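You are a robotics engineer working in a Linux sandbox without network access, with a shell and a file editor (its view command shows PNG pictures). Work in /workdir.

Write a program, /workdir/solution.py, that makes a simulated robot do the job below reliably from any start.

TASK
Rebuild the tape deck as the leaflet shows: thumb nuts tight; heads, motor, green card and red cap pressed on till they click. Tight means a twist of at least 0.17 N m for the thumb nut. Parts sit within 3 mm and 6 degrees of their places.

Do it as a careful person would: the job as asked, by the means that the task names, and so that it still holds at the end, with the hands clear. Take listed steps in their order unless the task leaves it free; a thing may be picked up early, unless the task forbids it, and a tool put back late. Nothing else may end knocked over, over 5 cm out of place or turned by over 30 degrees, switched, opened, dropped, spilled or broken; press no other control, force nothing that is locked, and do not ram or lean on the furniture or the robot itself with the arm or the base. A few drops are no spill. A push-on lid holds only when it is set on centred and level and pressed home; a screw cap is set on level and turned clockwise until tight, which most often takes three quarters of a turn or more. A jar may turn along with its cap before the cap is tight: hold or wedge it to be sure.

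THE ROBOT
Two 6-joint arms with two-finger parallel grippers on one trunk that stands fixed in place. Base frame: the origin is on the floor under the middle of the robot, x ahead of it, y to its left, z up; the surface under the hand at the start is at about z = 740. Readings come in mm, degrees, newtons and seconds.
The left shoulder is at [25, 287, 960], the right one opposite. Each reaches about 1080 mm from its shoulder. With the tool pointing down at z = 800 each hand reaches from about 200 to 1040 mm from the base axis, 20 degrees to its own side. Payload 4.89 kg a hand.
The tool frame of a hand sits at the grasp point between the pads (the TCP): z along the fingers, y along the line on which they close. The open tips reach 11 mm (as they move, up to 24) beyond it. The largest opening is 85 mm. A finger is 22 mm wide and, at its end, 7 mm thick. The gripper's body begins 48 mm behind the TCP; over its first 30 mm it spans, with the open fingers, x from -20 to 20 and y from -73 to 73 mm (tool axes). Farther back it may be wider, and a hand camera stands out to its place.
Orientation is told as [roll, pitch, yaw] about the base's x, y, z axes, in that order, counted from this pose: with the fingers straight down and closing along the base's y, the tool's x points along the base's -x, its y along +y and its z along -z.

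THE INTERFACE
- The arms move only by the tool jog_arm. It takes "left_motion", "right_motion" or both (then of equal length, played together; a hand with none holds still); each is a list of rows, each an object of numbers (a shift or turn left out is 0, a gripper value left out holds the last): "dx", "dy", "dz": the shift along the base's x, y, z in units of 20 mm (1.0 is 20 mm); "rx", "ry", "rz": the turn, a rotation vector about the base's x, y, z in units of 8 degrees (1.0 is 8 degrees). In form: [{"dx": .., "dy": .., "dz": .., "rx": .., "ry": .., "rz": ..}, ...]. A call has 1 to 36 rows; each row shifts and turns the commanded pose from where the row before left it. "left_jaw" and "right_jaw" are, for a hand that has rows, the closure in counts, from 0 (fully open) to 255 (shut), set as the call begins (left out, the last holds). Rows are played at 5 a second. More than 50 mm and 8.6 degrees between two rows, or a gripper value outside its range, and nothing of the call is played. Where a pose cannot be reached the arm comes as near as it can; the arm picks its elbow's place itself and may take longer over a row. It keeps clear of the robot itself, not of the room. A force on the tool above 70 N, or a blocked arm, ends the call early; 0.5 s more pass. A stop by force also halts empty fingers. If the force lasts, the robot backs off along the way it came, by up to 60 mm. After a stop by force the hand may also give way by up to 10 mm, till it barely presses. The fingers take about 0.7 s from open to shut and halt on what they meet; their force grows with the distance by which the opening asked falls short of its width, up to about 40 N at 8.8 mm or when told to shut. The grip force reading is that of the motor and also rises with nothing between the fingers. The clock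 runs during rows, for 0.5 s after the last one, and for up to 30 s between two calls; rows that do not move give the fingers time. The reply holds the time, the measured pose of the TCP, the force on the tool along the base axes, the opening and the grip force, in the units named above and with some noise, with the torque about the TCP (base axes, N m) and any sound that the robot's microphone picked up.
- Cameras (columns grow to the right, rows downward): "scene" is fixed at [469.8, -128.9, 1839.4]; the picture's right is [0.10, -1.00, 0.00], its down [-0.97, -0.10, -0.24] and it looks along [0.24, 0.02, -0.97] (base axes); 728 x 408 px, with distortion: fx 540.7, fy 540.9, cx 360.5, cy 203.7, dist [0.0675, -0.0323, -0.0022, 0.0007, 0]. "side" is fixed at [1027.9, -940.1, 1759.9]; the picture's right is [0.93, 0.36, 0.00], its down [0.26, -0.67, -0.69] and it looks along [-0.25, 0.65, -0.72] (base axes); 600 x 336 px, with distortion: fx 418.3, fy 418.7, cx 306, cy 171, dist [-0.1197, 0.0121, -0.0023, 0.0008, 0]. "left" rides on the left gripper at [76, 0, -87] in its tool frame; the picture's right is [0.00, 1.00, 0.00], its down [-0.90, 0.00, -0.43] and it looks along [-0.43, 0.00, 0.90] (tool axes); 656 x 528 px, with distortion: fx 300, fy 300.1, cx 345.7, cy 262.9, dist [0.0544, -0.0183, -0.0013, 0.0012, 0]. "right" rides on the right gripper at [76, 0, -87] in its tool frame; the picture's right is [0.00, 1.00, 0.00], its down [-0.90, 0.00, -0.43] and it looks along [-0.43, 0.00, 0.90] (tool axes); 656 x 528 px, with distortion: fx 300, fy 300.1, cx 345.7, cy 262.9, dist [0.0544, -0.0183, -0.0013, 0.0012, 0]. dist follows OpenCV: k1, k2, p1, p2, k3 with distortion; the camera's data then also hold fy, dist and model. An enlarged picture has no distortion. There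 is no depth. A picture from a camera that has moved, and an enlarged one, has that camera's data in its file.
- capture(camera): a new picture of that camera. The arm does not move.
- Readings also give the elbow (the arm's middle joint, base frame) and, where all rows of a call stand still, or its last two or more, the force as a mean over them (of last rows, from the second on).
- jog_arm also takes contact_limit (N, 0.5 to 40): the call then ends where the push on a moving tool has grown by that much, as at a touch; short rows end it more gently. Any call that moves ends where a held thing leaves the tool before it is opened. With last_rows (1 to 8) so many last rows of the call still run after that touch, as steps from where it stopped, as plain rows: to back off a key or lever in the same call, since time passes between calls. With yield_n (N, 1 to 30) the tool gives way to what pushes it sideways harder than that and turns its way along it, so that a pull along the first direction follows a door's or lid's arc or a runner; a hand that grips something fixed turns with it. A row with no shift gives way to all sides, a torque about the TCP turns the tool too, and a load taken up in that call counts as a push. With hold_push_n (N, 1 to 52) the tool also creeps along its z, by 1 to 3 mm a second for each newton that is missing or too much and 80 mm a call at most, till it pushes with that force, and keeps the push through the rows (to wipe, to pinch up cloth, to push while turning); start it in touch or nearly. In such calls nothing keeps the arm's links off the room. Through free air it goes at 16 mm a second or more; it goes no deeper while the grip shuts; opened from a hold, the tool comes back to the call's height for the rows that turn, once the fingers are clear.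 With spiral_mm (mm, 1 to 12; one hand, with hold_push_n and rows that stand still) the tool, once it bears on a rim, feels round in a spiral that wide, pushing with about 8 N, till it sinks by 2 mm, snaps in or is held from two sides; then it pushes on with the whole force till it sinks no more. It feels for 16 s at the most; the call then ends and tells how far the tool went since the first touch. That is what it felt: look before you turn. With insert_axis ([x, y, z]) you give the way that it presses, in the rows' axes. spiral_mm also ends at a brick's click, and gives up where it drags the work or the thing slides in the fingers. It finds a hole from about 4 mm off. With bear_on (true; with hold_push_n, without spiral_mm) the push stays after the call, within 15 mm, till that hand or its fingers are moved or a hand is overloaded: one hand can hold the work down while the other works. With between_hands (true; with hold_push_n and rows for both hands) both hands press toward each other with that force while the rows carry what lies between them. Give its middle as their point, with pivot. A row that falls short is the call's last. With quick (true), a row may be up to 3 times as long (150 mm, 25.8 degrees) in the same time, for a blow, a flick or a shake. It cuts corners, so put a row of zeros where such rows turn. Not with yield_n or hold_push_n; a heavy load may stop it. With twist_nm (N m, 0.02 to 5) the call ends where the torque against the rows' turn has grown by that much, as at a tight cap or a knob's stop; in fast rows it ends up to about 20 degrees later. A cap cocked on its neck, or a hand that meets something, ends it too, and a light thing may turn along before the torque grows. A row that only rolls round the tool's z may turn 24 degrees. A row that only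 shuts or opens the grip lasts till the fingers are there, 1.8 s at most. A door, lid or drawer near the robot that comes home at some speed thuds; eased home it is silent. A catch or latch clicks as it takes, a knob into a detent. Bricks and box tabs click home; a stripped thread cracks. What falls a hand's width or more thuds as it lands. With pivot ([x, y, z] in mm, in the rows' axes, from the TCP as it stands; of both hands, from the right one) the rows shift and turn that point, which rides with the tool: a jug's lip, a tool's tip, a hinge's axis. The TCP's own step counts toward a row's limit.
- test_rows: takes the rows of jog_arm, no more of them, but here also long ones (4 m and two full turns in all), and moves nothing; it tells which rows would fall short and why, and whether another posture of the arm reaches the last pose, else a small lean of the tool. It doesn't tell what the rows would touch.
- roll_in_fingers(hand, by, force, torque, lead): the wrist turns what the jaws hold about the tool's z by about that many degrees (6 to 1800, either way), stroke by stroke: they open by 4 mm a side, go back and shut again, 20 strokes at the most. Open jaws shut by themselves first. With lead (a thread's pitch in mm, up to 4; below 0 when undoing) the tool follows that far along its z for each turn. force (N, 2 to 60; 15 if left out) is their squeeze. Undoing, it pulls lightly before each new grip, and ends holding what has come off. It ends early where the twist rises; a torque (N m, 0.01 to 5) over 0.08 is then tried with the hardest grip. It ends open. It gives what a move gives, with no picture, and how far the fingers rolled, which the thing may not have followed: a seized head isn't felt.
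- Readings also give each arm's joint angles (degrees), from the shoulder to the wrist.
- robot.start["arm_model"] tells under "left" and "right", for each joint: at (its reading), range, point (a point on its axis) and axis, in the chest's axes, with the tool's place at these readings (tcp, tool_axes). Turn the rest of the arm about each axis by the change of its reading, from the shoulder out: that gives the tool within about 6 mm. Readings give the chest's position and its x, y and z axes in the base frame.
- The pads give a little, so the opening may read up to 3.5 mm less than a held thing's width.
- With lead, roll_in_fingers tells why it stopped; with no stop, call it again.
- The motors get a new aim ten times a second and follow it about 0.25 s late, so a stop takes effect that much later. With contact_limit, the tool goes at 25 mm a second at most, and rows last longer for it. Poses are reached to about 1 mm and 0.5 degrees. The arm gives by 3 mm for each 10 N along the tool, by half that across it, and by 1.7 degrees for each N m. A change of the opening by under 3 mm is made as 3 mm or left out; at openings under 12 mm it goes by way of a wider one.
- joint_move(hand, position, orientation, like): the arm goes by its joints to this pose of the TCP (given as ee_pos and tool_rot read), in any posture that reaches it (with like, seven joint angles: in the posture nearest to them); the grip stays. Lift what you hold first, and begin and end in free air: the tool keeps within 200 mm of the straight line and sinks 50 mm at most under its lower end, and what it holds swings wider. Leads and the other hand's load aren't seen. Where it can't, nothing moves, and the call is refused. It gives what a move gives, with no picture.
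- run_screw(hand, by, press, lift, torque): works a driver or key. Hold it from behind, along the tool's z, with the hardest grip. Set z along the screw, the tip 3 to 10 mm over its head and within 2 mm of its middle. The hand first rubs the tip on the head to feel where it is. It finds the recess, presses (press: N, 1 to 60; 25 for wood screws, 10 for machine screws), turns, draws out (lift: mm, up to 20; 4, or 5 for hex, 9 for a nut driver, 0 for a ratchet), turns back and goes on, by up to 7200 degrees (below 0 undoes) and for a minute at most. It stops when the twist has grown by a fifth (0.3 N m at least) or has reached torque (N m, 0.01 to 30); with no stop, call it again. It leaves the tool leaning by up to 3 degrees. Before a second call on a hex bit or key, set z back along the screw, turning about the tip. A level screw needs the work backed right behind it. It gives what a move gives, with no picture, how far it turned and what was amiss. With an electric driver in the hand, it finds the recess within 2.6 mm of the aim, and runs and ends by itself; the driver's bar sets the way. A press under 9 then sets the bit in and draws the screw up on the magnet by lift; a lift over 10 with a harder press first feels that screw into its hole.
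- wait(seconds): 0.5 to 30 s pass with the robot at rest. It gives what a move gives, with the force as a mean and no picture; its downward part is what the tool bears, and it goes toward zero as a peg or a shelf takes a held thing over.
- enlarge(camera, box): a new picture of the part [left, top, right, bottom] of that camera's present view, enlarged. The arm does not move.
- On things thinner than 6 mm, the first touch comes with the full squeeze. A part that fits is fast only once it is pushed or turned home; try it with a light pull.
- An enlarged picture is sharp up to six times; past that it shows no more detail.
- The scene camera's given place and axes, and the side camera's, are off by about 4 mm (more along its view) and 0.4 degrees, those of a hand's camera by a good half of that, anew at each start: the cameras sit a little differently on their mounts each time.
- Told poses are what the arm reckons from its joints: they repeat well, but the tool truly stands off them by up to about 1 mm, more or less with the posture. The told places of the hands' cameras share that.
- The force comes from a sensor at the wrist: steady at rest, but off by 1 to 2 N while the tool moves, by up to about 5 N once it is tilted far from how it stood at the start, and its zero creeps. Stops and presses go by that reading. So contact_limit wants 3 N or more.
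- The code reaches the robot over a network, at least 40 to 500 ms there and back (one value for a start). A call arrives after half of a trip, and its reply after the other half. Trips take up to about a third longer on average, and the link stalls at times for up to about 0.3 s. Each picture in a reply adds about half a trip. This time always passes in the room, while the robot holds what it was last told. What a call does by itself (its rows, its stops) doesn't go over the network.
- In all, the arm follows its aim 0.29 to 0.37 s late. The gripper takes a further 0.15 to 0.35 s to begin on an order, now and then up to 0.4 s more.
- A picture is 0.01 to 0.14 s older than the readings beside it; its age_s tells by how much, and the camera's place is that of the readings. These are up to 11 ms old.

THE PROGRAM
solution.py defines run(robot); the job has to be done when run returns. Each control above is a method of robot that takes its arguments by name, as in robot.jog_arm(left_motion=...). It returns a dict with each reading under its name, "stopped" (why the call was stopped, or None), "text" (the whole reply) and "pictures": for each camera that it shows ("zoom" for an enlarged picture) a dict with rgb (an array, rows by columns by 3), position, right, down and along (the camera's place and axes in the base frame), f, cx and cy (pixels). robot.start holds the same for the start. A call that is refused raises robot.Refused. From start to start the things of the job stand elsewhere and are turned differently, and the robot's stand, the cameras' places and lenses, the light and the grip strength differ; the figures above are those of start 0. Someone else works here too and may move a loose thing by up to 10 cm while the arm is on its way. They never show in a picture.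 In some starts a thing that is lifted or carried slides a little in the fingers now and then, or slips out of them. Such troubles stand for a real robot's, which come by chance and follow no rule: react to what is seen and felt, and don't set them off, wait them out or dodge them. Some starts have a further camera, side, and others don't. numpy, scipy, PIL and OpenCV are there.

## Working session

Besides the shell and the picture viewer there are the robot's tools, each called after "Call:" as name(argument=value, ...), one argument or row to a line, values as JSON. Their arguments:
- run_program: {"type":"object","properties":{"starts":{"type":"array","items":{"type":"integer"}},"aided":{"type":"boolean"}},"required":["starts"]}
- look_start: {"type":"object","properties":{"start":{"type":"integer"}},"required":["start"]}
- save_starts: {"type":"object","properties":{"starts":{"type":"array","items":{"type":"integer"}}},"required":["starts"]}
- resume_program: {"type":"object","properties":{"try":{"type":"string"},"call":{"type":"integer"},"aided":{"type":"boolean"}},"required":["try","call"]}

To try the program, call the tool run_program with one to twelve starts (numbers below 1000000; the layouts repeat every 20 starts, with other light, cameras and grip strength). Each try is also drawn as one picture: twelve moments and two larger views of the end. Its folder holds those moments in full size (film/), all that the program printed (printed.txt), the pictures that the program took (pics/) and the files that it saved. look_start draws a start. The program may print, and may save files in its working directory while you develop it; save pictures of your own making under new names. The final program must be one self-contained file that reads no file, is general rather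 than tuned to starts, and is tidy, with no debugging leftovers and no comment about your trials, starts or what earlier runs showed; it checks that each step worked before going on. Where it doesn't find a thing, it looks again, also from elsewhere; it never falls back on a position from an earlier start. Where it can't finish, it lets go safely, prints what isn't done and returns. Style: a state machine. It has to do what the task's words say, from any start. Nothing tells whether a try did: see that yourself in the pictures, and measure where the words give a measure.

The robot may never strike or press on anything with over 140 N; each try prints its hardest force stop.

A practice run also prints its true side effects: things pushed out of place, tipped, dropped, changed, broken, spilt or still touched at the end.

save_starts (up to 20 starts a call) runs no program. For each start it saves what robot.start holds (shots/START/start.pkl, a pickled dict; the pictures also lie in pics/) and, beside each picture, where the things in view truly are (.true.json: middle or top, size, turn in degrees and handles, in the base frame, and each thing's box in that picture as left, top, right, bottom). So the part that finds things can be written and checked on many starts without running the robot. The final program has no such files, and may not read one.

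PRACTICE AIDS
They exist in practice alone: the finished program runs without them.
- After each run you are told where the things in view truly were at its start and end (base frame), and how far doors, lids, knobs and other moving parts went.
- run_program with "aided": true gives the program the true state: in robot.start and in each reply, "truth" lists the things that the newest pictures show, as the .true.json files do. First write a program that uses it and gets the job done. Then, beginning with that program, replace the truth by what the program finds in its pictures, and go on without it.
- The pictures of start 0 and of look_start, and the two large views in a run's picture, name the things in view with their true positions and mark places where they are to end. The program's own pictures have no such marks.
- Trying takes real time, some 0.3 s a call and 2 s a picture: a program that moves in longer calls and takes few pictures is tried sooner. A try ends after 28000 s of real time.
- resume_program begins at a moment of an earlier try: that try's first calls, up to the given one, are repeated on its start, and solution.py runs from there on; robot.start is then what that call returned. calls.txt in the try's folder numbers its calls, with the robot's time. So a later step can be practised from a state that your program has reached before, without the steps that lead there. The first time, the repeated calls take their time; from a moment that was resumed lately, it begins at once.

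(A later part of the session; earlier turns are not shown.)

View /workdir/tmp/o.png

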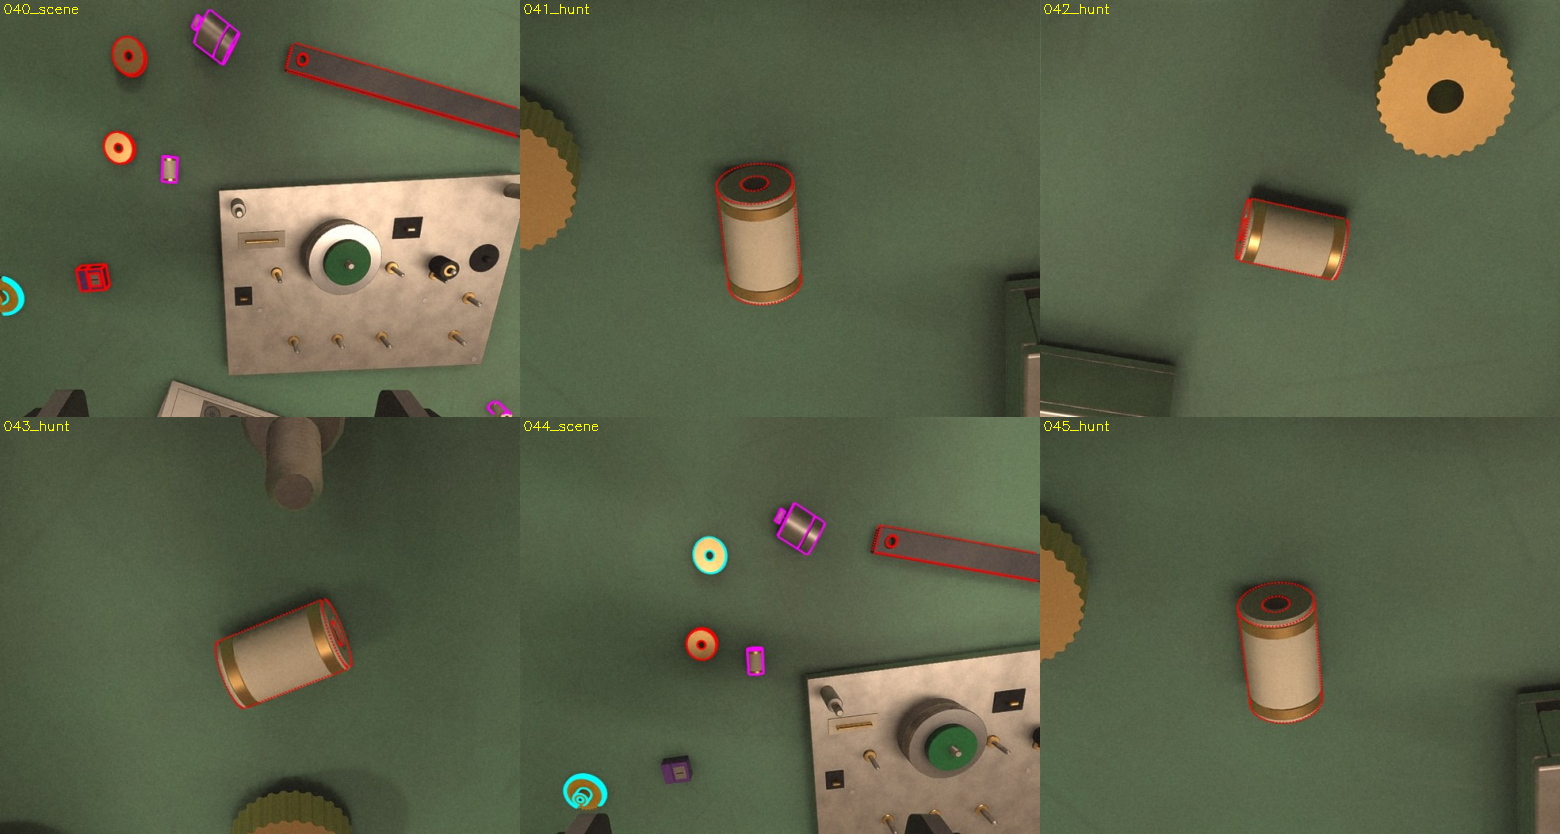

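```bash
cd /workdir && wc -l src/*.py devrun.py && cat build.sh && cat src/10_base.py src/20_things.py
```

```text
  176 src/10_base.py
  138 src/20_things.py
  260 src/30_vision.py
  274 src/40_scene.py
  161 src/50_arm.py
  225 src/60_plan.py
   64 src/65_hunt.py
  530 src/70_job.py
  106 devrun.py
 1934 total
cat src/*.py > sol.py
"""Rebuilds the tape deck that the leaflet shows.

The hand cameras survey the table. Every thing is located by fitting the edges of a small 3-D
model to enlarged pictures. A state machine then takes the leaflet's steps in order: it finds the
part, stands it up or hands it over by way of the table if need be, measures how it sits in the
fingers, sets it on its pin, presses or screws it home and looks whether it is in place.
Lengths are in mm, angles in degrees, poses are 4 x 4 matrices in the base frame.
"""
from contextlib import suppress
from dataclasses import dataclass, replace
from functools import cache, cached_property
from itertools import product

import cv2
import numpy as np
from scipy.spatial.transform import Rotation

HANDS = ("left", "right")
TABLE = 740.0
PLATE = 24.0
UP = np.array([0.0, 0.0, 1.0])


# ---------------------------------------------------------------- poses

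def turn(axis, degrees):
    """A pose that turns about the named axis or about a unit vector."""
    axis = np.eye(3)["xyz".index(axis)] if isinstance(axis, str) else axis
    pose = np.eye(4)
    pose[:3, :3] = cv2.Rodrigues(np.radians(degrees) * np.asarray(axis, float))[0]
    return pose


def spin(vector):
    """A pose that turns by a rotation vector."""
    return turn(vector, 1.0)


def shift(*offset):
    pose = np.eye(4)
    pose[:3, 3] = offset
    return pose


def placed(pose, position):
    """The same orientation at another position."""
    pose = pose.copy()
    pose[:3, 3] = position
    return pose


def raised(pose, height):
    return shift(0, 0, height) @ pose


def inverse(pose):
    back = np.eye(4)
    back[:3, :3] = pose[:3, :3].T
    back[:3, 3] = -pose[:3, 3] @ pose[:3, :3]
    return back


def apply(pose, points):
    return np.asarray(points, float) @ pose[:3, :3].T + pose[:3, 3]


def rotation_between(start, end):
    """The rotation vector, in base axes, that turns one pose's axes into the other's."""
    return Rotation.from_matrix(end[:3, :3] @ start[:3, :3].T).as_rotvec(degrees=True)


def distance(a, b):
    """The level distance between two positions."""
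    return float(np.hypot(a[0] - b[0], a[1] - b[1]))


def wrap(degrees):
    return (degrees + 180.0) % 360.0 - 180.0


def heading(vector):
    return float(np.degrees(np.arctan2(vector[1], vector[0])))


def lean_of(axis):
    """The rotation vector that tips the vertical over into the given unit vector."""
    side = np.hypot(axis[0], axis[1])
    angle = np.degrees(np.arctan2(side, axis[2]))
    return np.array([-axis[1], axis[0], 0.0]) * angle / max(side, 1e-9)


FINGERS_DOWN = turn("y", 180)


def lean_in(tool):
    """How far the fingers are from pointing straight down."""
    return float(np.degrees(np.arccos(np.clip(-tool[2, 2], -1, 1))))


def tool_pose(position, yaw, lean=0.0):
    """Fingers down, turned by yaw, their tips swung away from the camera's side by lean."""
    return placed(turn("z", yaw) @ turn("y", -lean) @ FINGERS_DOWN, position)


# ---------------------------------------------------------------- shapes

class Shape:
    """Upright cylinders (x, y, r, z0, z1) and boxes (x0, x1, y0, y1, z0, z1), with rings
    (x, y, r, z) and flat frames (given as boxes) drawn on them."""

    def __init__(self, cylinders=(), boxes=(), rings=(), frames=(), step=1.0):
        self.cylinders = np.array(cylinders, float).reshape(-1, 5)
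        self.boxes = np.array(boxes, float).reshape(-1, 3, 2)
        self.step = step
        rims = [[self._circle(x, y, r, z) for z in ends] for x, y, r, *ends in cylinders]
        corners = [np.array(np.meshgrid(*box)).reshape(3, -1).T for box in self.boxes]
        self.solids = [np.vstack([rim[0] for rim in pair]) for pair in rims] + corners
        self.outline = np.vstack(self.solids)
        self.middle = (self.outline.min(0) + self.outline.max(0)) / 2
        self.radius = float(np.linalg.norm(self.outline - self.middle, axis=1).max())
        edges = [rim for pair in rims for rim in pair] + [self._circle(*ring) for ring in rings]
        for box in (*boxes, *frames):
            edges += self._box_edges(np.reshape(box, (3, 2)))
        self._points, self._tangents = (np.vstack(part) for part in zip(*edges))

    def _circle(self, x, y, r, z):
        angle = np.linspace(0, 2 * np.pi, max(16, int(2 * np.pi * r / self.step)), endpoint=False)
        cos, sin = np.cos(angle), np.sin(angle)
        return np.c_[x + r * cos, y + r * sin, z + 0 * cos], np.c_[-sin, cos, 0 * cos]

    def _line(self, start, end):
        run = np.subtract(end, start)
        length = np.linalg.norm(run)
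        count = int(length / self.step)
        share = (np.arange(count)[:, None] + 1) / (count + 1)
        return start + share * run, np.tile(run / length, (count, 1))

    def _box_edges(self, box):
        corners = np.unique(np.array(np.meshgrid(*box)).reshape(3, -1).T, axis=0)
        return [self._line(a, b) for i, a in enumerate(corners) for b in corners[:i]
                if np.count_nonzero(a != b) == 1]

    def edges(self, eye):
        """Points and tangents of the edges that are in sight from the eye."""
        edges = [(self._points, self._tangents)]
        for x, y, r, z0, z1 in self.cylinders:
            away = np.hypot(eye[0] - x, eye[1] - y)
            if away > r and z1 - z0 > 2 * self.step:
                towards = np.arctan2(eye[1] - y, eye[0] - x)
                for angle in towards + np.array([-1, 1]) * np.arccos(r / away):
                    side = x + r * np.cos(angle), y + r * np.sin(angle)
                    edges.append(self._line(np.array([*side, z0]), np.array([*side, z1])))
        points, tangents = (np.vstack(part) for part in zip(*edges))
        seen = ~self.hides(points, eye)
        return points[seen], tangents[seen]

    def hides(self, points, eye, grow=-0.12):
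        """Which of the points lie behind one of the solids, seen from the eye."""
        start, ray = points[:, None], (eye - points + 1e-9)[:, None]
        low = (self.boxes[..., 0] - grow - start) / ray
        high = (self.boxes[..., 1] + grow - start) / ray
        enter, leave = np.minimum(low, high).max(2), np.maximum(low, high).min(2)
        hidden = (np.maximum(enter, 0) < leave).any(1)
        x, y, r, z0, z1 = self.cylinders.T
        dx, dy = start[..., 0] - x, start[..., 1] - y
        a, b = ray[..., 0] ** 2 + ray[..., 1] ** 2, dx * ray[..., 0] + dy * ray[..., 1]
        root = np.sqrt(np.maximum(b * b - a * (dx * dx + dy * dy - (r + grow) ** 2), 0))
        low, high = ((z - start[..., 2]) / ray[..., 2] for z in (z0 - grow, z1 + grow))
        enter = np.maximum((-b - root) / a, np.minimum(low, high))
        leave = np.minimum((-b + root) / a, np.maximum(low, high))
        return hidden | (np.maximum(enter, 0) < leave).any(1)


def block(half_x, half_y, z0, z1, x=0.0, y=0.0):
    return x - half_x, x + half_x, y - half_y, y + half_y, z0, z1


# ---------------------------------------------------------------- the deck and its parts

def drum(hub, height):
    return Shape([(0, 0, 30.8, 0, 14), (0, 0, hub, 14, height)],
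                 rings=[(0, 0, 3.3, height), (0, 0, 3.3, 0)], step=1.5)


def gear(radius, hub, height):
    return Shape([(0, 0, radius - 1.4, 0, 5), (0, 0, hub, 5, height)], step=0.8,
                 rings=[(0, 0, 2.83, height), (0, 0, 2.83, 0), (0, 0, radius, 0), (0, 0, radius, 5)])


def roller(radius, height, *rings):
    return Shape([(0, 0, radius, 0, height)],
                 rings=[(0, 0, r, z) for r in rings for z in (0, height)], step=0.6)


def head(half_width, window):
    faces = [block(window, 0, 11.2, 21.7, y=y) for y in (-8.1, 8.1)]
    return Shape(boxes=[block(half_width - 0.15, 7.85, 0, 24.7)], step=0.8,
                 frames=[block(half_width - 0.15, 7.85, 9.4, 9.4), block(4, 2.2, 0, 0), *faces])


def pin(x, y, radius, top, collar):
    return [(x, y, 5.4, 0, collar), (x, y, radius, collar, top - 1)]


# The deck's frame lies in the middle of its plate, x to the right and y towards the two posts.
DECK = Shape(
    cylinders=[*pin(-84, 18, 2, 27.3, 5), *pin(24, 18, 2, 27.3, 5), *pin(66, 20, 2.5, 32.4, 3.5),
               *pin(66, 8.5, 1.8, 23.7, 2), *pin(104, -17.3, 2.5, 19.5, 1.6),
               *pin(98, -58, 2.5, 20.5, 1.6), *pin(-66, -56, 2.5, 24.5, 1.6),
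               *pin(-21, -56, 2.5, 19.5, 1.6), *pin(24, -56, 2.5, 24.5, 1.6),
               (-30, 36, 21.2, 0, 5.1), (-30, 36, 2.95, 5.1, 51),
               (110, 22, 13.4, 0, 1.1), (110, 22, 2.9, 1.1, 7.5),
               (-119, 82, 6, 0, 34.8), (-119, 82, 2.95, 34.8, 53),
               (119, 82, 6, 0, 34.8), (119, 82, 2.95, 34.8, 53)],
    boxes=[block(134.4, 94.4, -8, -0.6),
           block(12.4, 9.4, 0, 1.1, 34, 54), block(3.5, 1.4, 1.1, 8.2, 34, 54),
           block(8.4, 9.4, 0, 1.1, -116, -4), block(3.5, 1.4, 1.1, 8.2, -116, -4),
           block(21.4, 7.4, 0, 1.1, -98, 50), block(15, 1.1, 1.1, 6.8, -98, 50)],
    step=2.0)

# The leaflet's frame lies on the table under its lower edge; the sheet leans back along x.
LEAFLET = Shape(boxes=[(x, x + 6, -213, 213, 0, 17 + 1.74 * x) for x in range(0, 144, 6)]
                + [(144, 300, -213, 213, 0, 268)],
                step=50.0)

STANDING, FALLEN, ON_ITS_SIDE = np.eye(4), turn("x", 90), turn("y", 90)


@dataclass(eq=False)
class Kind:
    """A kind of part. Its frame lies in the middle of its foot, with z up as it is mounted."""
    name: str
    shape: Shape
    colour: tuple = ()      # its tint against the table (see View.tints), and the share of it so tinted
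    widths: tuple = ()      # between the pads: one if it is round, else along x and along y
    hold: float = 0.0       # the height of the fingertips when it is held from above
    rests: tuple = ()       # the ways it may lie, other than upright
    off_centre: float = 0.0  # how far from its middle it is held, towards the camera's side

    @property
    def waist(self):
        return self.shape.middle[2]

    @property
    def round(self):
        return len(self.widths) == 1

    def resting(self, rest, spot, yaw, floor=TABLE):
        """Its pose when it lies so, with its middle over the spot."""
        pose = turn("z", yaw) @ rest
        middle, lowest = apply(pose, self.shape.middle), apply(pose, self.shape.outline)[:, 2].min()
        return placed(pose, (spot[0] - middle[0], spot[1] - middle[1], floor - lowest))


DULL_DRUM = Kind("dull drum half", drum(11.7, 24), (0.29, 0.14, -0.05, 0.55), (23.4,), 15.5)
SHINY_DRUM = Kind("shiny drum half", drum(19, 23), (-0.41, -0.25, -0.17, 0.25), (38,), 15.2)
NUT = Kind("thumb nut", Shape([(0, 0, 6, 0, 5), (0, 0, 12.3, 5, 14)], rings=[(0, 0, 3.35, 14)]),
           (0.45, -0.25, 0.3, 0.6), (25,), 3, (FALLEN,))
PINCH_ROLLER = Kind("pinch roller", roller(8.5, 21.9, 2.9, 5), (0.24, 0.12, -0.65, 0.3), (17,), 6, (FALLEN,))
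GUIDE_ROLLER = Kind("guide roller", roller(6.5, 20.7, 2.33), (0.27, 0.03, 0.2, 0.5), (13,), 6, (FALLEN,))
AUDIO_HEAD = Kind("audio head", head(11, 6.5), (0.48, 0.56, -0.55, 0.4), (22, 16), 10, (FALLEN, ON_ITS_SIDE))
ERASE_HEAD = Kind("erase head", head(7, 4.3), (0.85, -0.6, -0.2, 0.5), (14, 16), 10, (FALLEN, ON_ITS_SIDE))
CAP = Kind("red cap", roller(6.45, 10.2), (1.2, 0.06, -0.7, 0.5), (13,), 2, (FALLEN,))
CARD = Kind("green card", Shape(
    boxes=[block(19.8, 5.9, 0, 8.1), block(19, 0.8, 8.1, 29.3), block(9.8, 4, 13.5, 26.4),
           block(2.5, 2, 16, 24.9, -14.5), block(2.5, 2, 16, 24.9, 14.5)]),
    (-0.36, -0.24, -0.28, 0.13), (40, 8), 17, (turn("x", 95),))
MOTOR = Kind("motor", Shape([(0, 0, 12.1, 0, 26), (0, 0, 4.5, 29.2, 32.7)],
                            rings=[(0, 0, 3.2, 0), (0, 0, 12.1, 8.8)]),
             (0.28, 0.08, 0.06, 0.5), (24.2,), 10, (FALLEN,))
BLACK_REEL = Kind("black reel table", gear(25, 8, 21), (0.26, 0.22, -0.75, 0.7), (17,), 7)
WHITE_REEL = Kind("white reel table", gear(25, 8, 21), (0.29, 0.14, 0.47, 0.7), (17,), 7)
IDLER = Kind("idler gear", gear(20, 6.9, 16), (0.52, -0.9, 0.1, 0.6), (14,), 6.5)
SMALL_GEAR = Kind("small gear", gear(14, 6.4, 16), (-0.12, 0.78, -0.49, 0.6), (13,), 6.5)
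CAM_GEAR = Kind("large cam gear", gear(27, 7.9, 17), (0.25, 0.19, 0.0, 0.7), (16,), 6.5)
BAR = Kind("bridge bar", Shape(boxes=[block(129.7, 9, 0, 9)], step=2.0,
                               rings=[(x, 0, r, 9) for x in (-119, 119) for r in (3.4, 4.2)]),
           (0.26, 0.2, -0.42, 0.5), (260, 18), 1.5, off_centre=25)


@dataclass(eq=False)
class Step:
    """One part of the leaflet, and where on the deck it belongs."""
    kind: Kind
    place: tuple            # of its foot
    pin_top: float
    fastening: str = ""

    @property
    def length(self):
        """How far the part goes onto its pin."""
        return self.pin_top - self.place[2]

    @property
    def hover(self):
        """How far above its place the part is held for a look at both."""
        return 72 - self.place[2]


STEPS = (
    Step(DULL_DRUM, (-30, 36, 6.1), 52), Step(SHINY_DRUM, (-30, 36, 20), 52),
    Step(NUT, (-30, 36, 42.8), 52, "screw"),
    Step(PINCH_ROLLER, (66, 20, 3.6), 32.4),
    Step(GUIDE_ROLLER, (-84, 18, 4.8), 27.3), Step(GUIDE_ROLLER, (24, 18, 4.8), 27.3),
    Step(AUDIO_HEAD, (34, 54, 1.3), 8.2, "press"), Step(ERASE_HEAD, (-116, -4, 1.3), 8.2, "press"),
    Step(CAP, (66, 20, 26), 32.4, "press"),
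    Step(CARD, (-98, 50, 1.3), 6.8, "press"), Step(MOTOR, (110, 22, 1.5), 7.5, "press"),
    Step(BLACK_REEL, (24, -56, 1.9), 24.5), Step(IDLER, (-21, -56, 1.9), 19.5),
    Step(WHITE_REEL, (-66, -56, 1.9), 24.5),
    Step(SMALL_GEAR, (104, -17.3, 1.9), 19.5), Step(CAM_GEAR, (98, -58, 1.9), 20.5),
    Step(BAR, (0, 82, 35.4), 54),
    Step(NUT, (-119, 82, 44.4), 54, "screw"), Step(NUT, (119, 82, 44.4), 54, "screw"),
)
KINDS = tuple(dict.fromkeys(step.kind for step in STEPS))
```

```bash
cd /workdir && cat src/30_vision.py
```

```text
# ---------------------------------------------------------------- seeing

TABLE_TINT = (-0.24, -0.26)


def disc(radius):
    return cv2.getStructuringElement(cv2.MORPH_ELLIPSE, (2 * int(radius) + 1,) * 2)


def fingertip(opening):
    """How far the tips reach beyond the TCP."""
    return float(np.interp(opening, [0, 18, 31, 45, 58, 72, 85],
                           [23.4, 23.2, 22.6, 21.0, 18.7, 14.9, 10.2]))


def gripper_boxes(opening):
    """The fingers, their links and the palm, in the tool's frame."""
    tip, gap = fingertip(opening), opening / 2
    boxes = [(-20, 20, -45, 45, -95, -48)]
    for half, y0, y1, z0, z1 in ((11, gap, gap + 7, tip - 37.5, tip),
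                                 (9, gap + 7, gap + 13.5, tip - 40, tip - 5.5),
                                 (19, gap, gap + 34, tip - 62, tip - 38),
                                 (19, min(gap, 20), 76, -95, tip - 62)):
        boxes += [(-half, half, y0, y1, z0, z1), (-half, half, -y1, -y0, z0, z1)]
    return boxes


class View:
    """An enlarged picture from a hand's camera, with the hand as it stood."""

    def __init__(self, picture, tool, mount, opening):
        self.rgb = np.asarray(picture["rgb"])
        self.size = np.array(self.rgb.shape[1::-1])
        self.focal = picture["f"]
        self.centre = np.array([picture["cx"], picture["cy"]])
        self.tool = tool
        self.gripper = Shape(boxes=gripper_boxes(opening), step=20.0)
        self._tinted = {}
        self.mount_on(mount)

    def mount_on(self, mount):
        self.camera = self.tool @ mount
        self.eye = self.camera[:3, 3]
        self._responses = {}

    def project(self, points):
        """Pixels of points in the base frame, and their depths."""
        local = (points - self.eye) @ self.camera[:3, :3]
        depth = np.maximum(local[..., 2], 1e-3)
        return local[..., :2] / depth[..., None] * self.focal + self.centre, depth

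    def ray(self, pixel):
        return self.camera[:3, :3] @ np.append((pixel - self.centre) / self.focal, 1.0)

    def inside(self, pixels, border=3):
        return ((pixels > border) & (pixels < self.size - 1 - border)).all(-1)

    def unblocked(self, points, others=()):
        """Which points neither the gripper nor the other (shape, pose) pairs hide."""
        free = np.ones(len(points), bool)
        for shape, pose in ((self.gripper, self.tool), *others):
            back = inverse(pose)
            free &= ~shape.hides(apply(back, points), apply(back, self.eye), 0.6)
        return free

    def per_mm(self, point):
        """Pixels to the millimetre at the point."""
        return self.focal / float(self.project(point)[1])

    @cached_property
    def image(self):
        """The picture smoothed, with its grain evened out between dark and bright."""
        return cv2.GaussianBlur(np.sqrt(np.float32(self.rgb) + 4), (0, 0), 0.8)

    @cached_property
    def tints(self):
        """Each pixel's log red / green, log blue / green and log green, less the table's there."""
        red, green, blue = cv2.split(np.log(cv2.GaussianBlur(np.float32(self.rgb), (0, 0), 1.2) + 6))
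        tints = np.dstack([red - green, blue - green, green])
        sample = tints[4::8, 4::8]
        table = (np.abs(sample[..., :2] - TABLE_TINT) < 0.13).all(2)
        usual = np.float32(np.median(sample[table], 0) if table.sum() > 80 else (*TABLE_TINT, 4.5))
        table = np.float32((np.abs(sample - usual) < (0.08, 0.08, 0.7)).all(2))
        light = (cv2.GaussianBlur(table * (sample[..., 2] - usual[2]), (0, 0), 7)
                 / (cv2.GaussianBlur(table, (0, 0), 7) + 0.02))
        tints[..., 2] -= cv2.resize(light, tuple(self.size))
        return tints - usual

    @cached_property
    def foreign(self):
        """The pixels that do not show the bare table, which looks less green in the shade."""
        shade = np.minimum(self.tints[..., 2], 0)
        mask = np.hypot(self.tints[..., 0] + 0.1 * shade, self.tints[..., 1] + 0.04 * shade) > 0.11
        return cv2.morphologyEx(mask.astype(np.uint8), cv2.MORPH_CLOSE, disc(2)) > 0

    def tinted(self, tint):
        """The pixels that may show a thing of this tint; a dark thing may look any darker, and a
        bright one may be lost in glare."""
        if tint not in self._tinted:
            red, blue = np.abs(tint[:2])
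            hue = np.hypot(tint[0] - 0.27, tint[1] - 0.16)
            room = np.array([0.07 + 0.2 * red, 0.08 + 0.25 * blue, 0.3 + 1.5 * hue])
            darker = np.array([0, 0, 5.0 * (tint[2] < -0.6)])
            mask = cv2.inRange(self.tints, tuple(tint - room - darker), tuple(tint + room)) > 0
            self._tinted[tint] = mask | (self.rgb[..., 0] > 232) if tint[2] > 0.05 else mask
        return self._tinted[tint]

    def silhouette(self, *placements, grow=0):
        """The pixels that the (shape, pose) pairs cover."""
        mask = np.zeros(self.size[::-1], np.uint8)
        for shape, pose in placements:
            for solid in shape.solids:
                pixels, depth = self.project(apply(pose, solid))
                if (depth > 5).sum() > 2:
                    cv2.fillConvexPoly(mask, cv2.convexHull(pixels[depth > 5].round().astype(np.int32)), 1)
        return (cv2.dilate(mask, disc(grow)) if grow else mask) > 0

    def edges(self, shape, pose, others=()):
        """The shape's edge points in sight: places, pixels, normals in the picture, depths."""
        points, tangents = shape.edges(apply(inverse(pose), self.eye))
        points, ahead = apply(pose, points), apply(pose, points + 0.1 * tangents)
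        pixels, depth = self.project(points)
        along = self.project(ahead)[0] - pixels
        length = np.linalg.norm(along, axis=1) + 1e-9
        keep = self.inside(pixels) & (length * depth > 0.03 * self.focal)
        keep[keep] = self.unblocked(points[keep], others)
        normals = np.c_[-along[:, 1], along[:, 0]] / length[:, None]
        return points[keep], pixels[keep], normals[keep], depth[keep]

    def nearest_edges(self, pixels, normals, reach):
        """Along each normal, the offset and the contrast of the likeliest edge within reach."""
        offsets = np.arange(-reach - 2, reach + 3.0)
        tangents = np.c_[-normals[:, 1], normals[:, 0]]
        profile = 0
        for aside in (-1.5, 0.0, 1.5):
            at = (pixels + aside * tangents)[:, None] + offsets[:, None] * normals[:, None]
            profile = profile + cv2.remap(self.image, at.astype(np.float32), None, cv2.INTER_LINEAR,
                                          borderMode=cv2.BORDER_REPLICATE) / 3
        slope = np.linalg.norm(profile[:, 2:] - profile[:, :-2], axis=2)
        offsets, inner = offsets[2:-2], slope[:, 1:-1]
        peaks = inner * ((inner >= slope[:, 2:]) & (inner > slope[:, :-2]))
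        best = (np.sqrt(peaks) * np.exp(-0.5 * (offsets / (0.6 * reach)) ** 2)).argmax(1)
        row = np.arange(len(best))
        before, top, after = (slope[row, best + i] for i in range(3))
        fine = 0.5 * (before - after) / np.minimum(before - 2 * top + after, -1e-6)
        return offsets[best] + np.clip(fine, -0.5, 0.5), peaks[row, best]

    def responses(self, scale):
        """For eight directions, how much each pixel of the scaled picture looks like an edge."""
        if scale not in self._responses:
            small = cv2.resize(self.image, None, fx=scale, fy=scale, interpolation=cv2.INTER_AREA)
            dx, dy = (cv2.Sobel(small, -1, *order, scale=0.25) for order in ((1, 0), (0, 1)))
            slopes = [np.linalg.norm(dx * np.cos(angle) + dy * np.sin(angle), axis=2)
                      for angle in np.arange(8) * np.pi / 8]
            clear = [np.maximum(slopes[i] - slopes[(i + 4) % 8] - 0.1, 0) for i in range(8)]
            self._responses[scale] = np.array([cv2.GaussianBlur(c / (c + 0.6), (0, 0), 0.8)
                                               for c in clear])
        return self._responses[scale]

    def resemblance(self, shape, pose, middles):
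        """How well the picture's edges suit the shape when it is shifted to each of these middles."""
        middle = apply(pose, shape.middle)
        _, pixels, normals, _ = self.edges(shape, pose)
        if len(pixels) < 12:
            return np.zeros(len(middles))
        scale = min(1.0, round(14 / shape.radius / self.per_mm(middle), 1) + 0.1)
        responses, every = self.responses(scale), len(pixels) // 100 + 1
        shifts = np.round((self.project(middles)[0] - self.project(middle)[0]) * scale).astype(int)
        low, high = shifts.min(0), shifts.max(0)
        columns, rows = (np.clip(np.round((pixels[::every, axis, None] + 0.5) * scale - 0.5).astype(int)
                                 + np.arange(low[axis], high[axis] + 1), 0, responses.shape[2 - axis] - 1)
                         for axis in (0, 1))
        sectors = np.round(np.arctan2(normals[::every, 1], normals[::every, 0]) * 8 / np.pi).astype(int) % 8
        scores = responses[sectors[:, None, None], rows[:, :, None], columns[:, None]].mean(0)
        return scores[shifts[:, 1] - low[1], shifts[:, 0] - low[0]]

    def colouring(self, kind, middles):
        """How well the colours round each of these points suit such a part, from 0 to 1."""
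        pixels = self.project(middles)[0]
        width = int(min(kind.shape.radius, 25) * self.per_mm(middles.mean(0))) + 1
        share = cv2.blur(np.float32(self.tinted(kind.colour[:3])), (width, width)) / kind.colour[3]
        columns, rows = np.clip(pixels, 0, self.size - 1).astype(int).T
        return np.minimum(share[rows, columns], 1) * self.inside(pixels)


def edge_equations(view, shape, pose, reach, others):
    """For each edge point that has a match: its place, the direction in which a move shows in
    the picture, how far the match lies that way (mm) and a weight."""
    points, pixels, normals, depth = view.edges(shape, pose, others)
    if not len(points):
        return points, points, depth, depth
    per_mm = view.focal / depth
    offsets, contrast = view.nearest_edges(pixels, normals, max(3, int(reach * np.median(per_mm))))
    inward = -((pixels - view.centre) * normals).sum(1) / view.focal
    directions = np.c_[normals, inward] @ view.camera[:3, :3].T
    return points, directions, offsets / per_mm, np.clip((contrast - 0.2) / 0.6, 0, 1)


def twist_rows(points, directions, frame):
    """How a shift and a turn, along and about the frame's axes, show at the edge points."""
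    arms = np.radians(np.cross(points - frame[:3, 3], directions))
    return np.c_[directions @ frame[:3, :3], arms @ frame[:3, :3]]


def twisted(frame, twist):
    """The move, in the base frame, that a shift and a turn in the given frame amount to."""
    return frame @ placed(spin(twist[3:]), twist[:3]) @ inverse(frame)


def solve_robustly(rows, errors, weights, reach, spread, gone):
    """The step that best meets the edges; spread tells how far from its start each value may go."""
    stiffness = (1.0 / np.maximum(spread, 1e-4)) ** 2
    step = np.zeros(len(stiffness))
    for _ in range(6):
        trust = weights / (1 + ((errors - rows @ step) / (0.3 * reach)) ** 2)
        step = np.linalg.solve(rows.T @ (rows * trust[:, None]) + np.diag(stiffness),
                               rows.T @ (trust * errors) - stiffness * gone)
    return step


def fit(views, shape, pose, spread, axes=np.eye(4), others=(), reaches=(2, 1.4, 1, 0.7, 0.7)):
    """Moves the shape, along and about the given axes, onto the edges in the pictures."""
    gone = np.zeros(6)
    for reach in reaches:
        frame = placed(axes, apply(pose, shape.middle))
        matches = [edge_equations(view, shape, pose, reach, others) for view in views]
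        points, directions, errors, weights = (np.concatenate(part) for part in zip(*matches))
        step = solve_robustly(twist_rows(points, directions, frame), errors, weights, reach,
                              np.array(spread, float), gone)
        gone += step
        pose = twisted(frame, step) @ pose
    return pose


def support(views, shape, pose, others=(), tolerance=0.5):
    """The share of the shape's edges in sight that the pictures bear out."""
    matches = [edge_equations(view, shape, pose, 2 * tolerance, others) for view in views]
    _, _, errors, weights = (np.concatenate(part) for part in zip(*matches))
    return float((weights * (np.abs(errors) < tolerance)).sum() / max(len(errors), 30))


def calibrate(views, mount, deck):
    """Finds how the camera truly sits on the hand, from pictures of the deck from all round."""
    spread = np.array([20, 20, 0.05, 0.02, 0.02, 5, 3, 3, 3, 0.3, 0.3, 0.3])
    gone = np.zeros(12)
    for reach in (5, 4, 3, 2, 1.4, 1, 0.7, 0.7):
        frame, equations = placed(np.eye(4), deck[:3, 3]), []
        for view in views:
            points, directions, errors, weights = edge_equations(view, DECK, deck, reach, ())
            equations.append((np.c_[twist_rows(points, directions, frame),
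                                    -twist_rows(points, directions, view.camera)], errors, weights))
        step = solve_robustly(*(np.concatenate(part) for part in zip(*equations)), reach, spread, gone)
        gone += step
        deck = twisted(frame, step[:6]) @ deck
        mount = mount @ twisted(np.eye(4), step[6:])
        for view in views:
            view.mount_on(mount)
    return mount, deck
```

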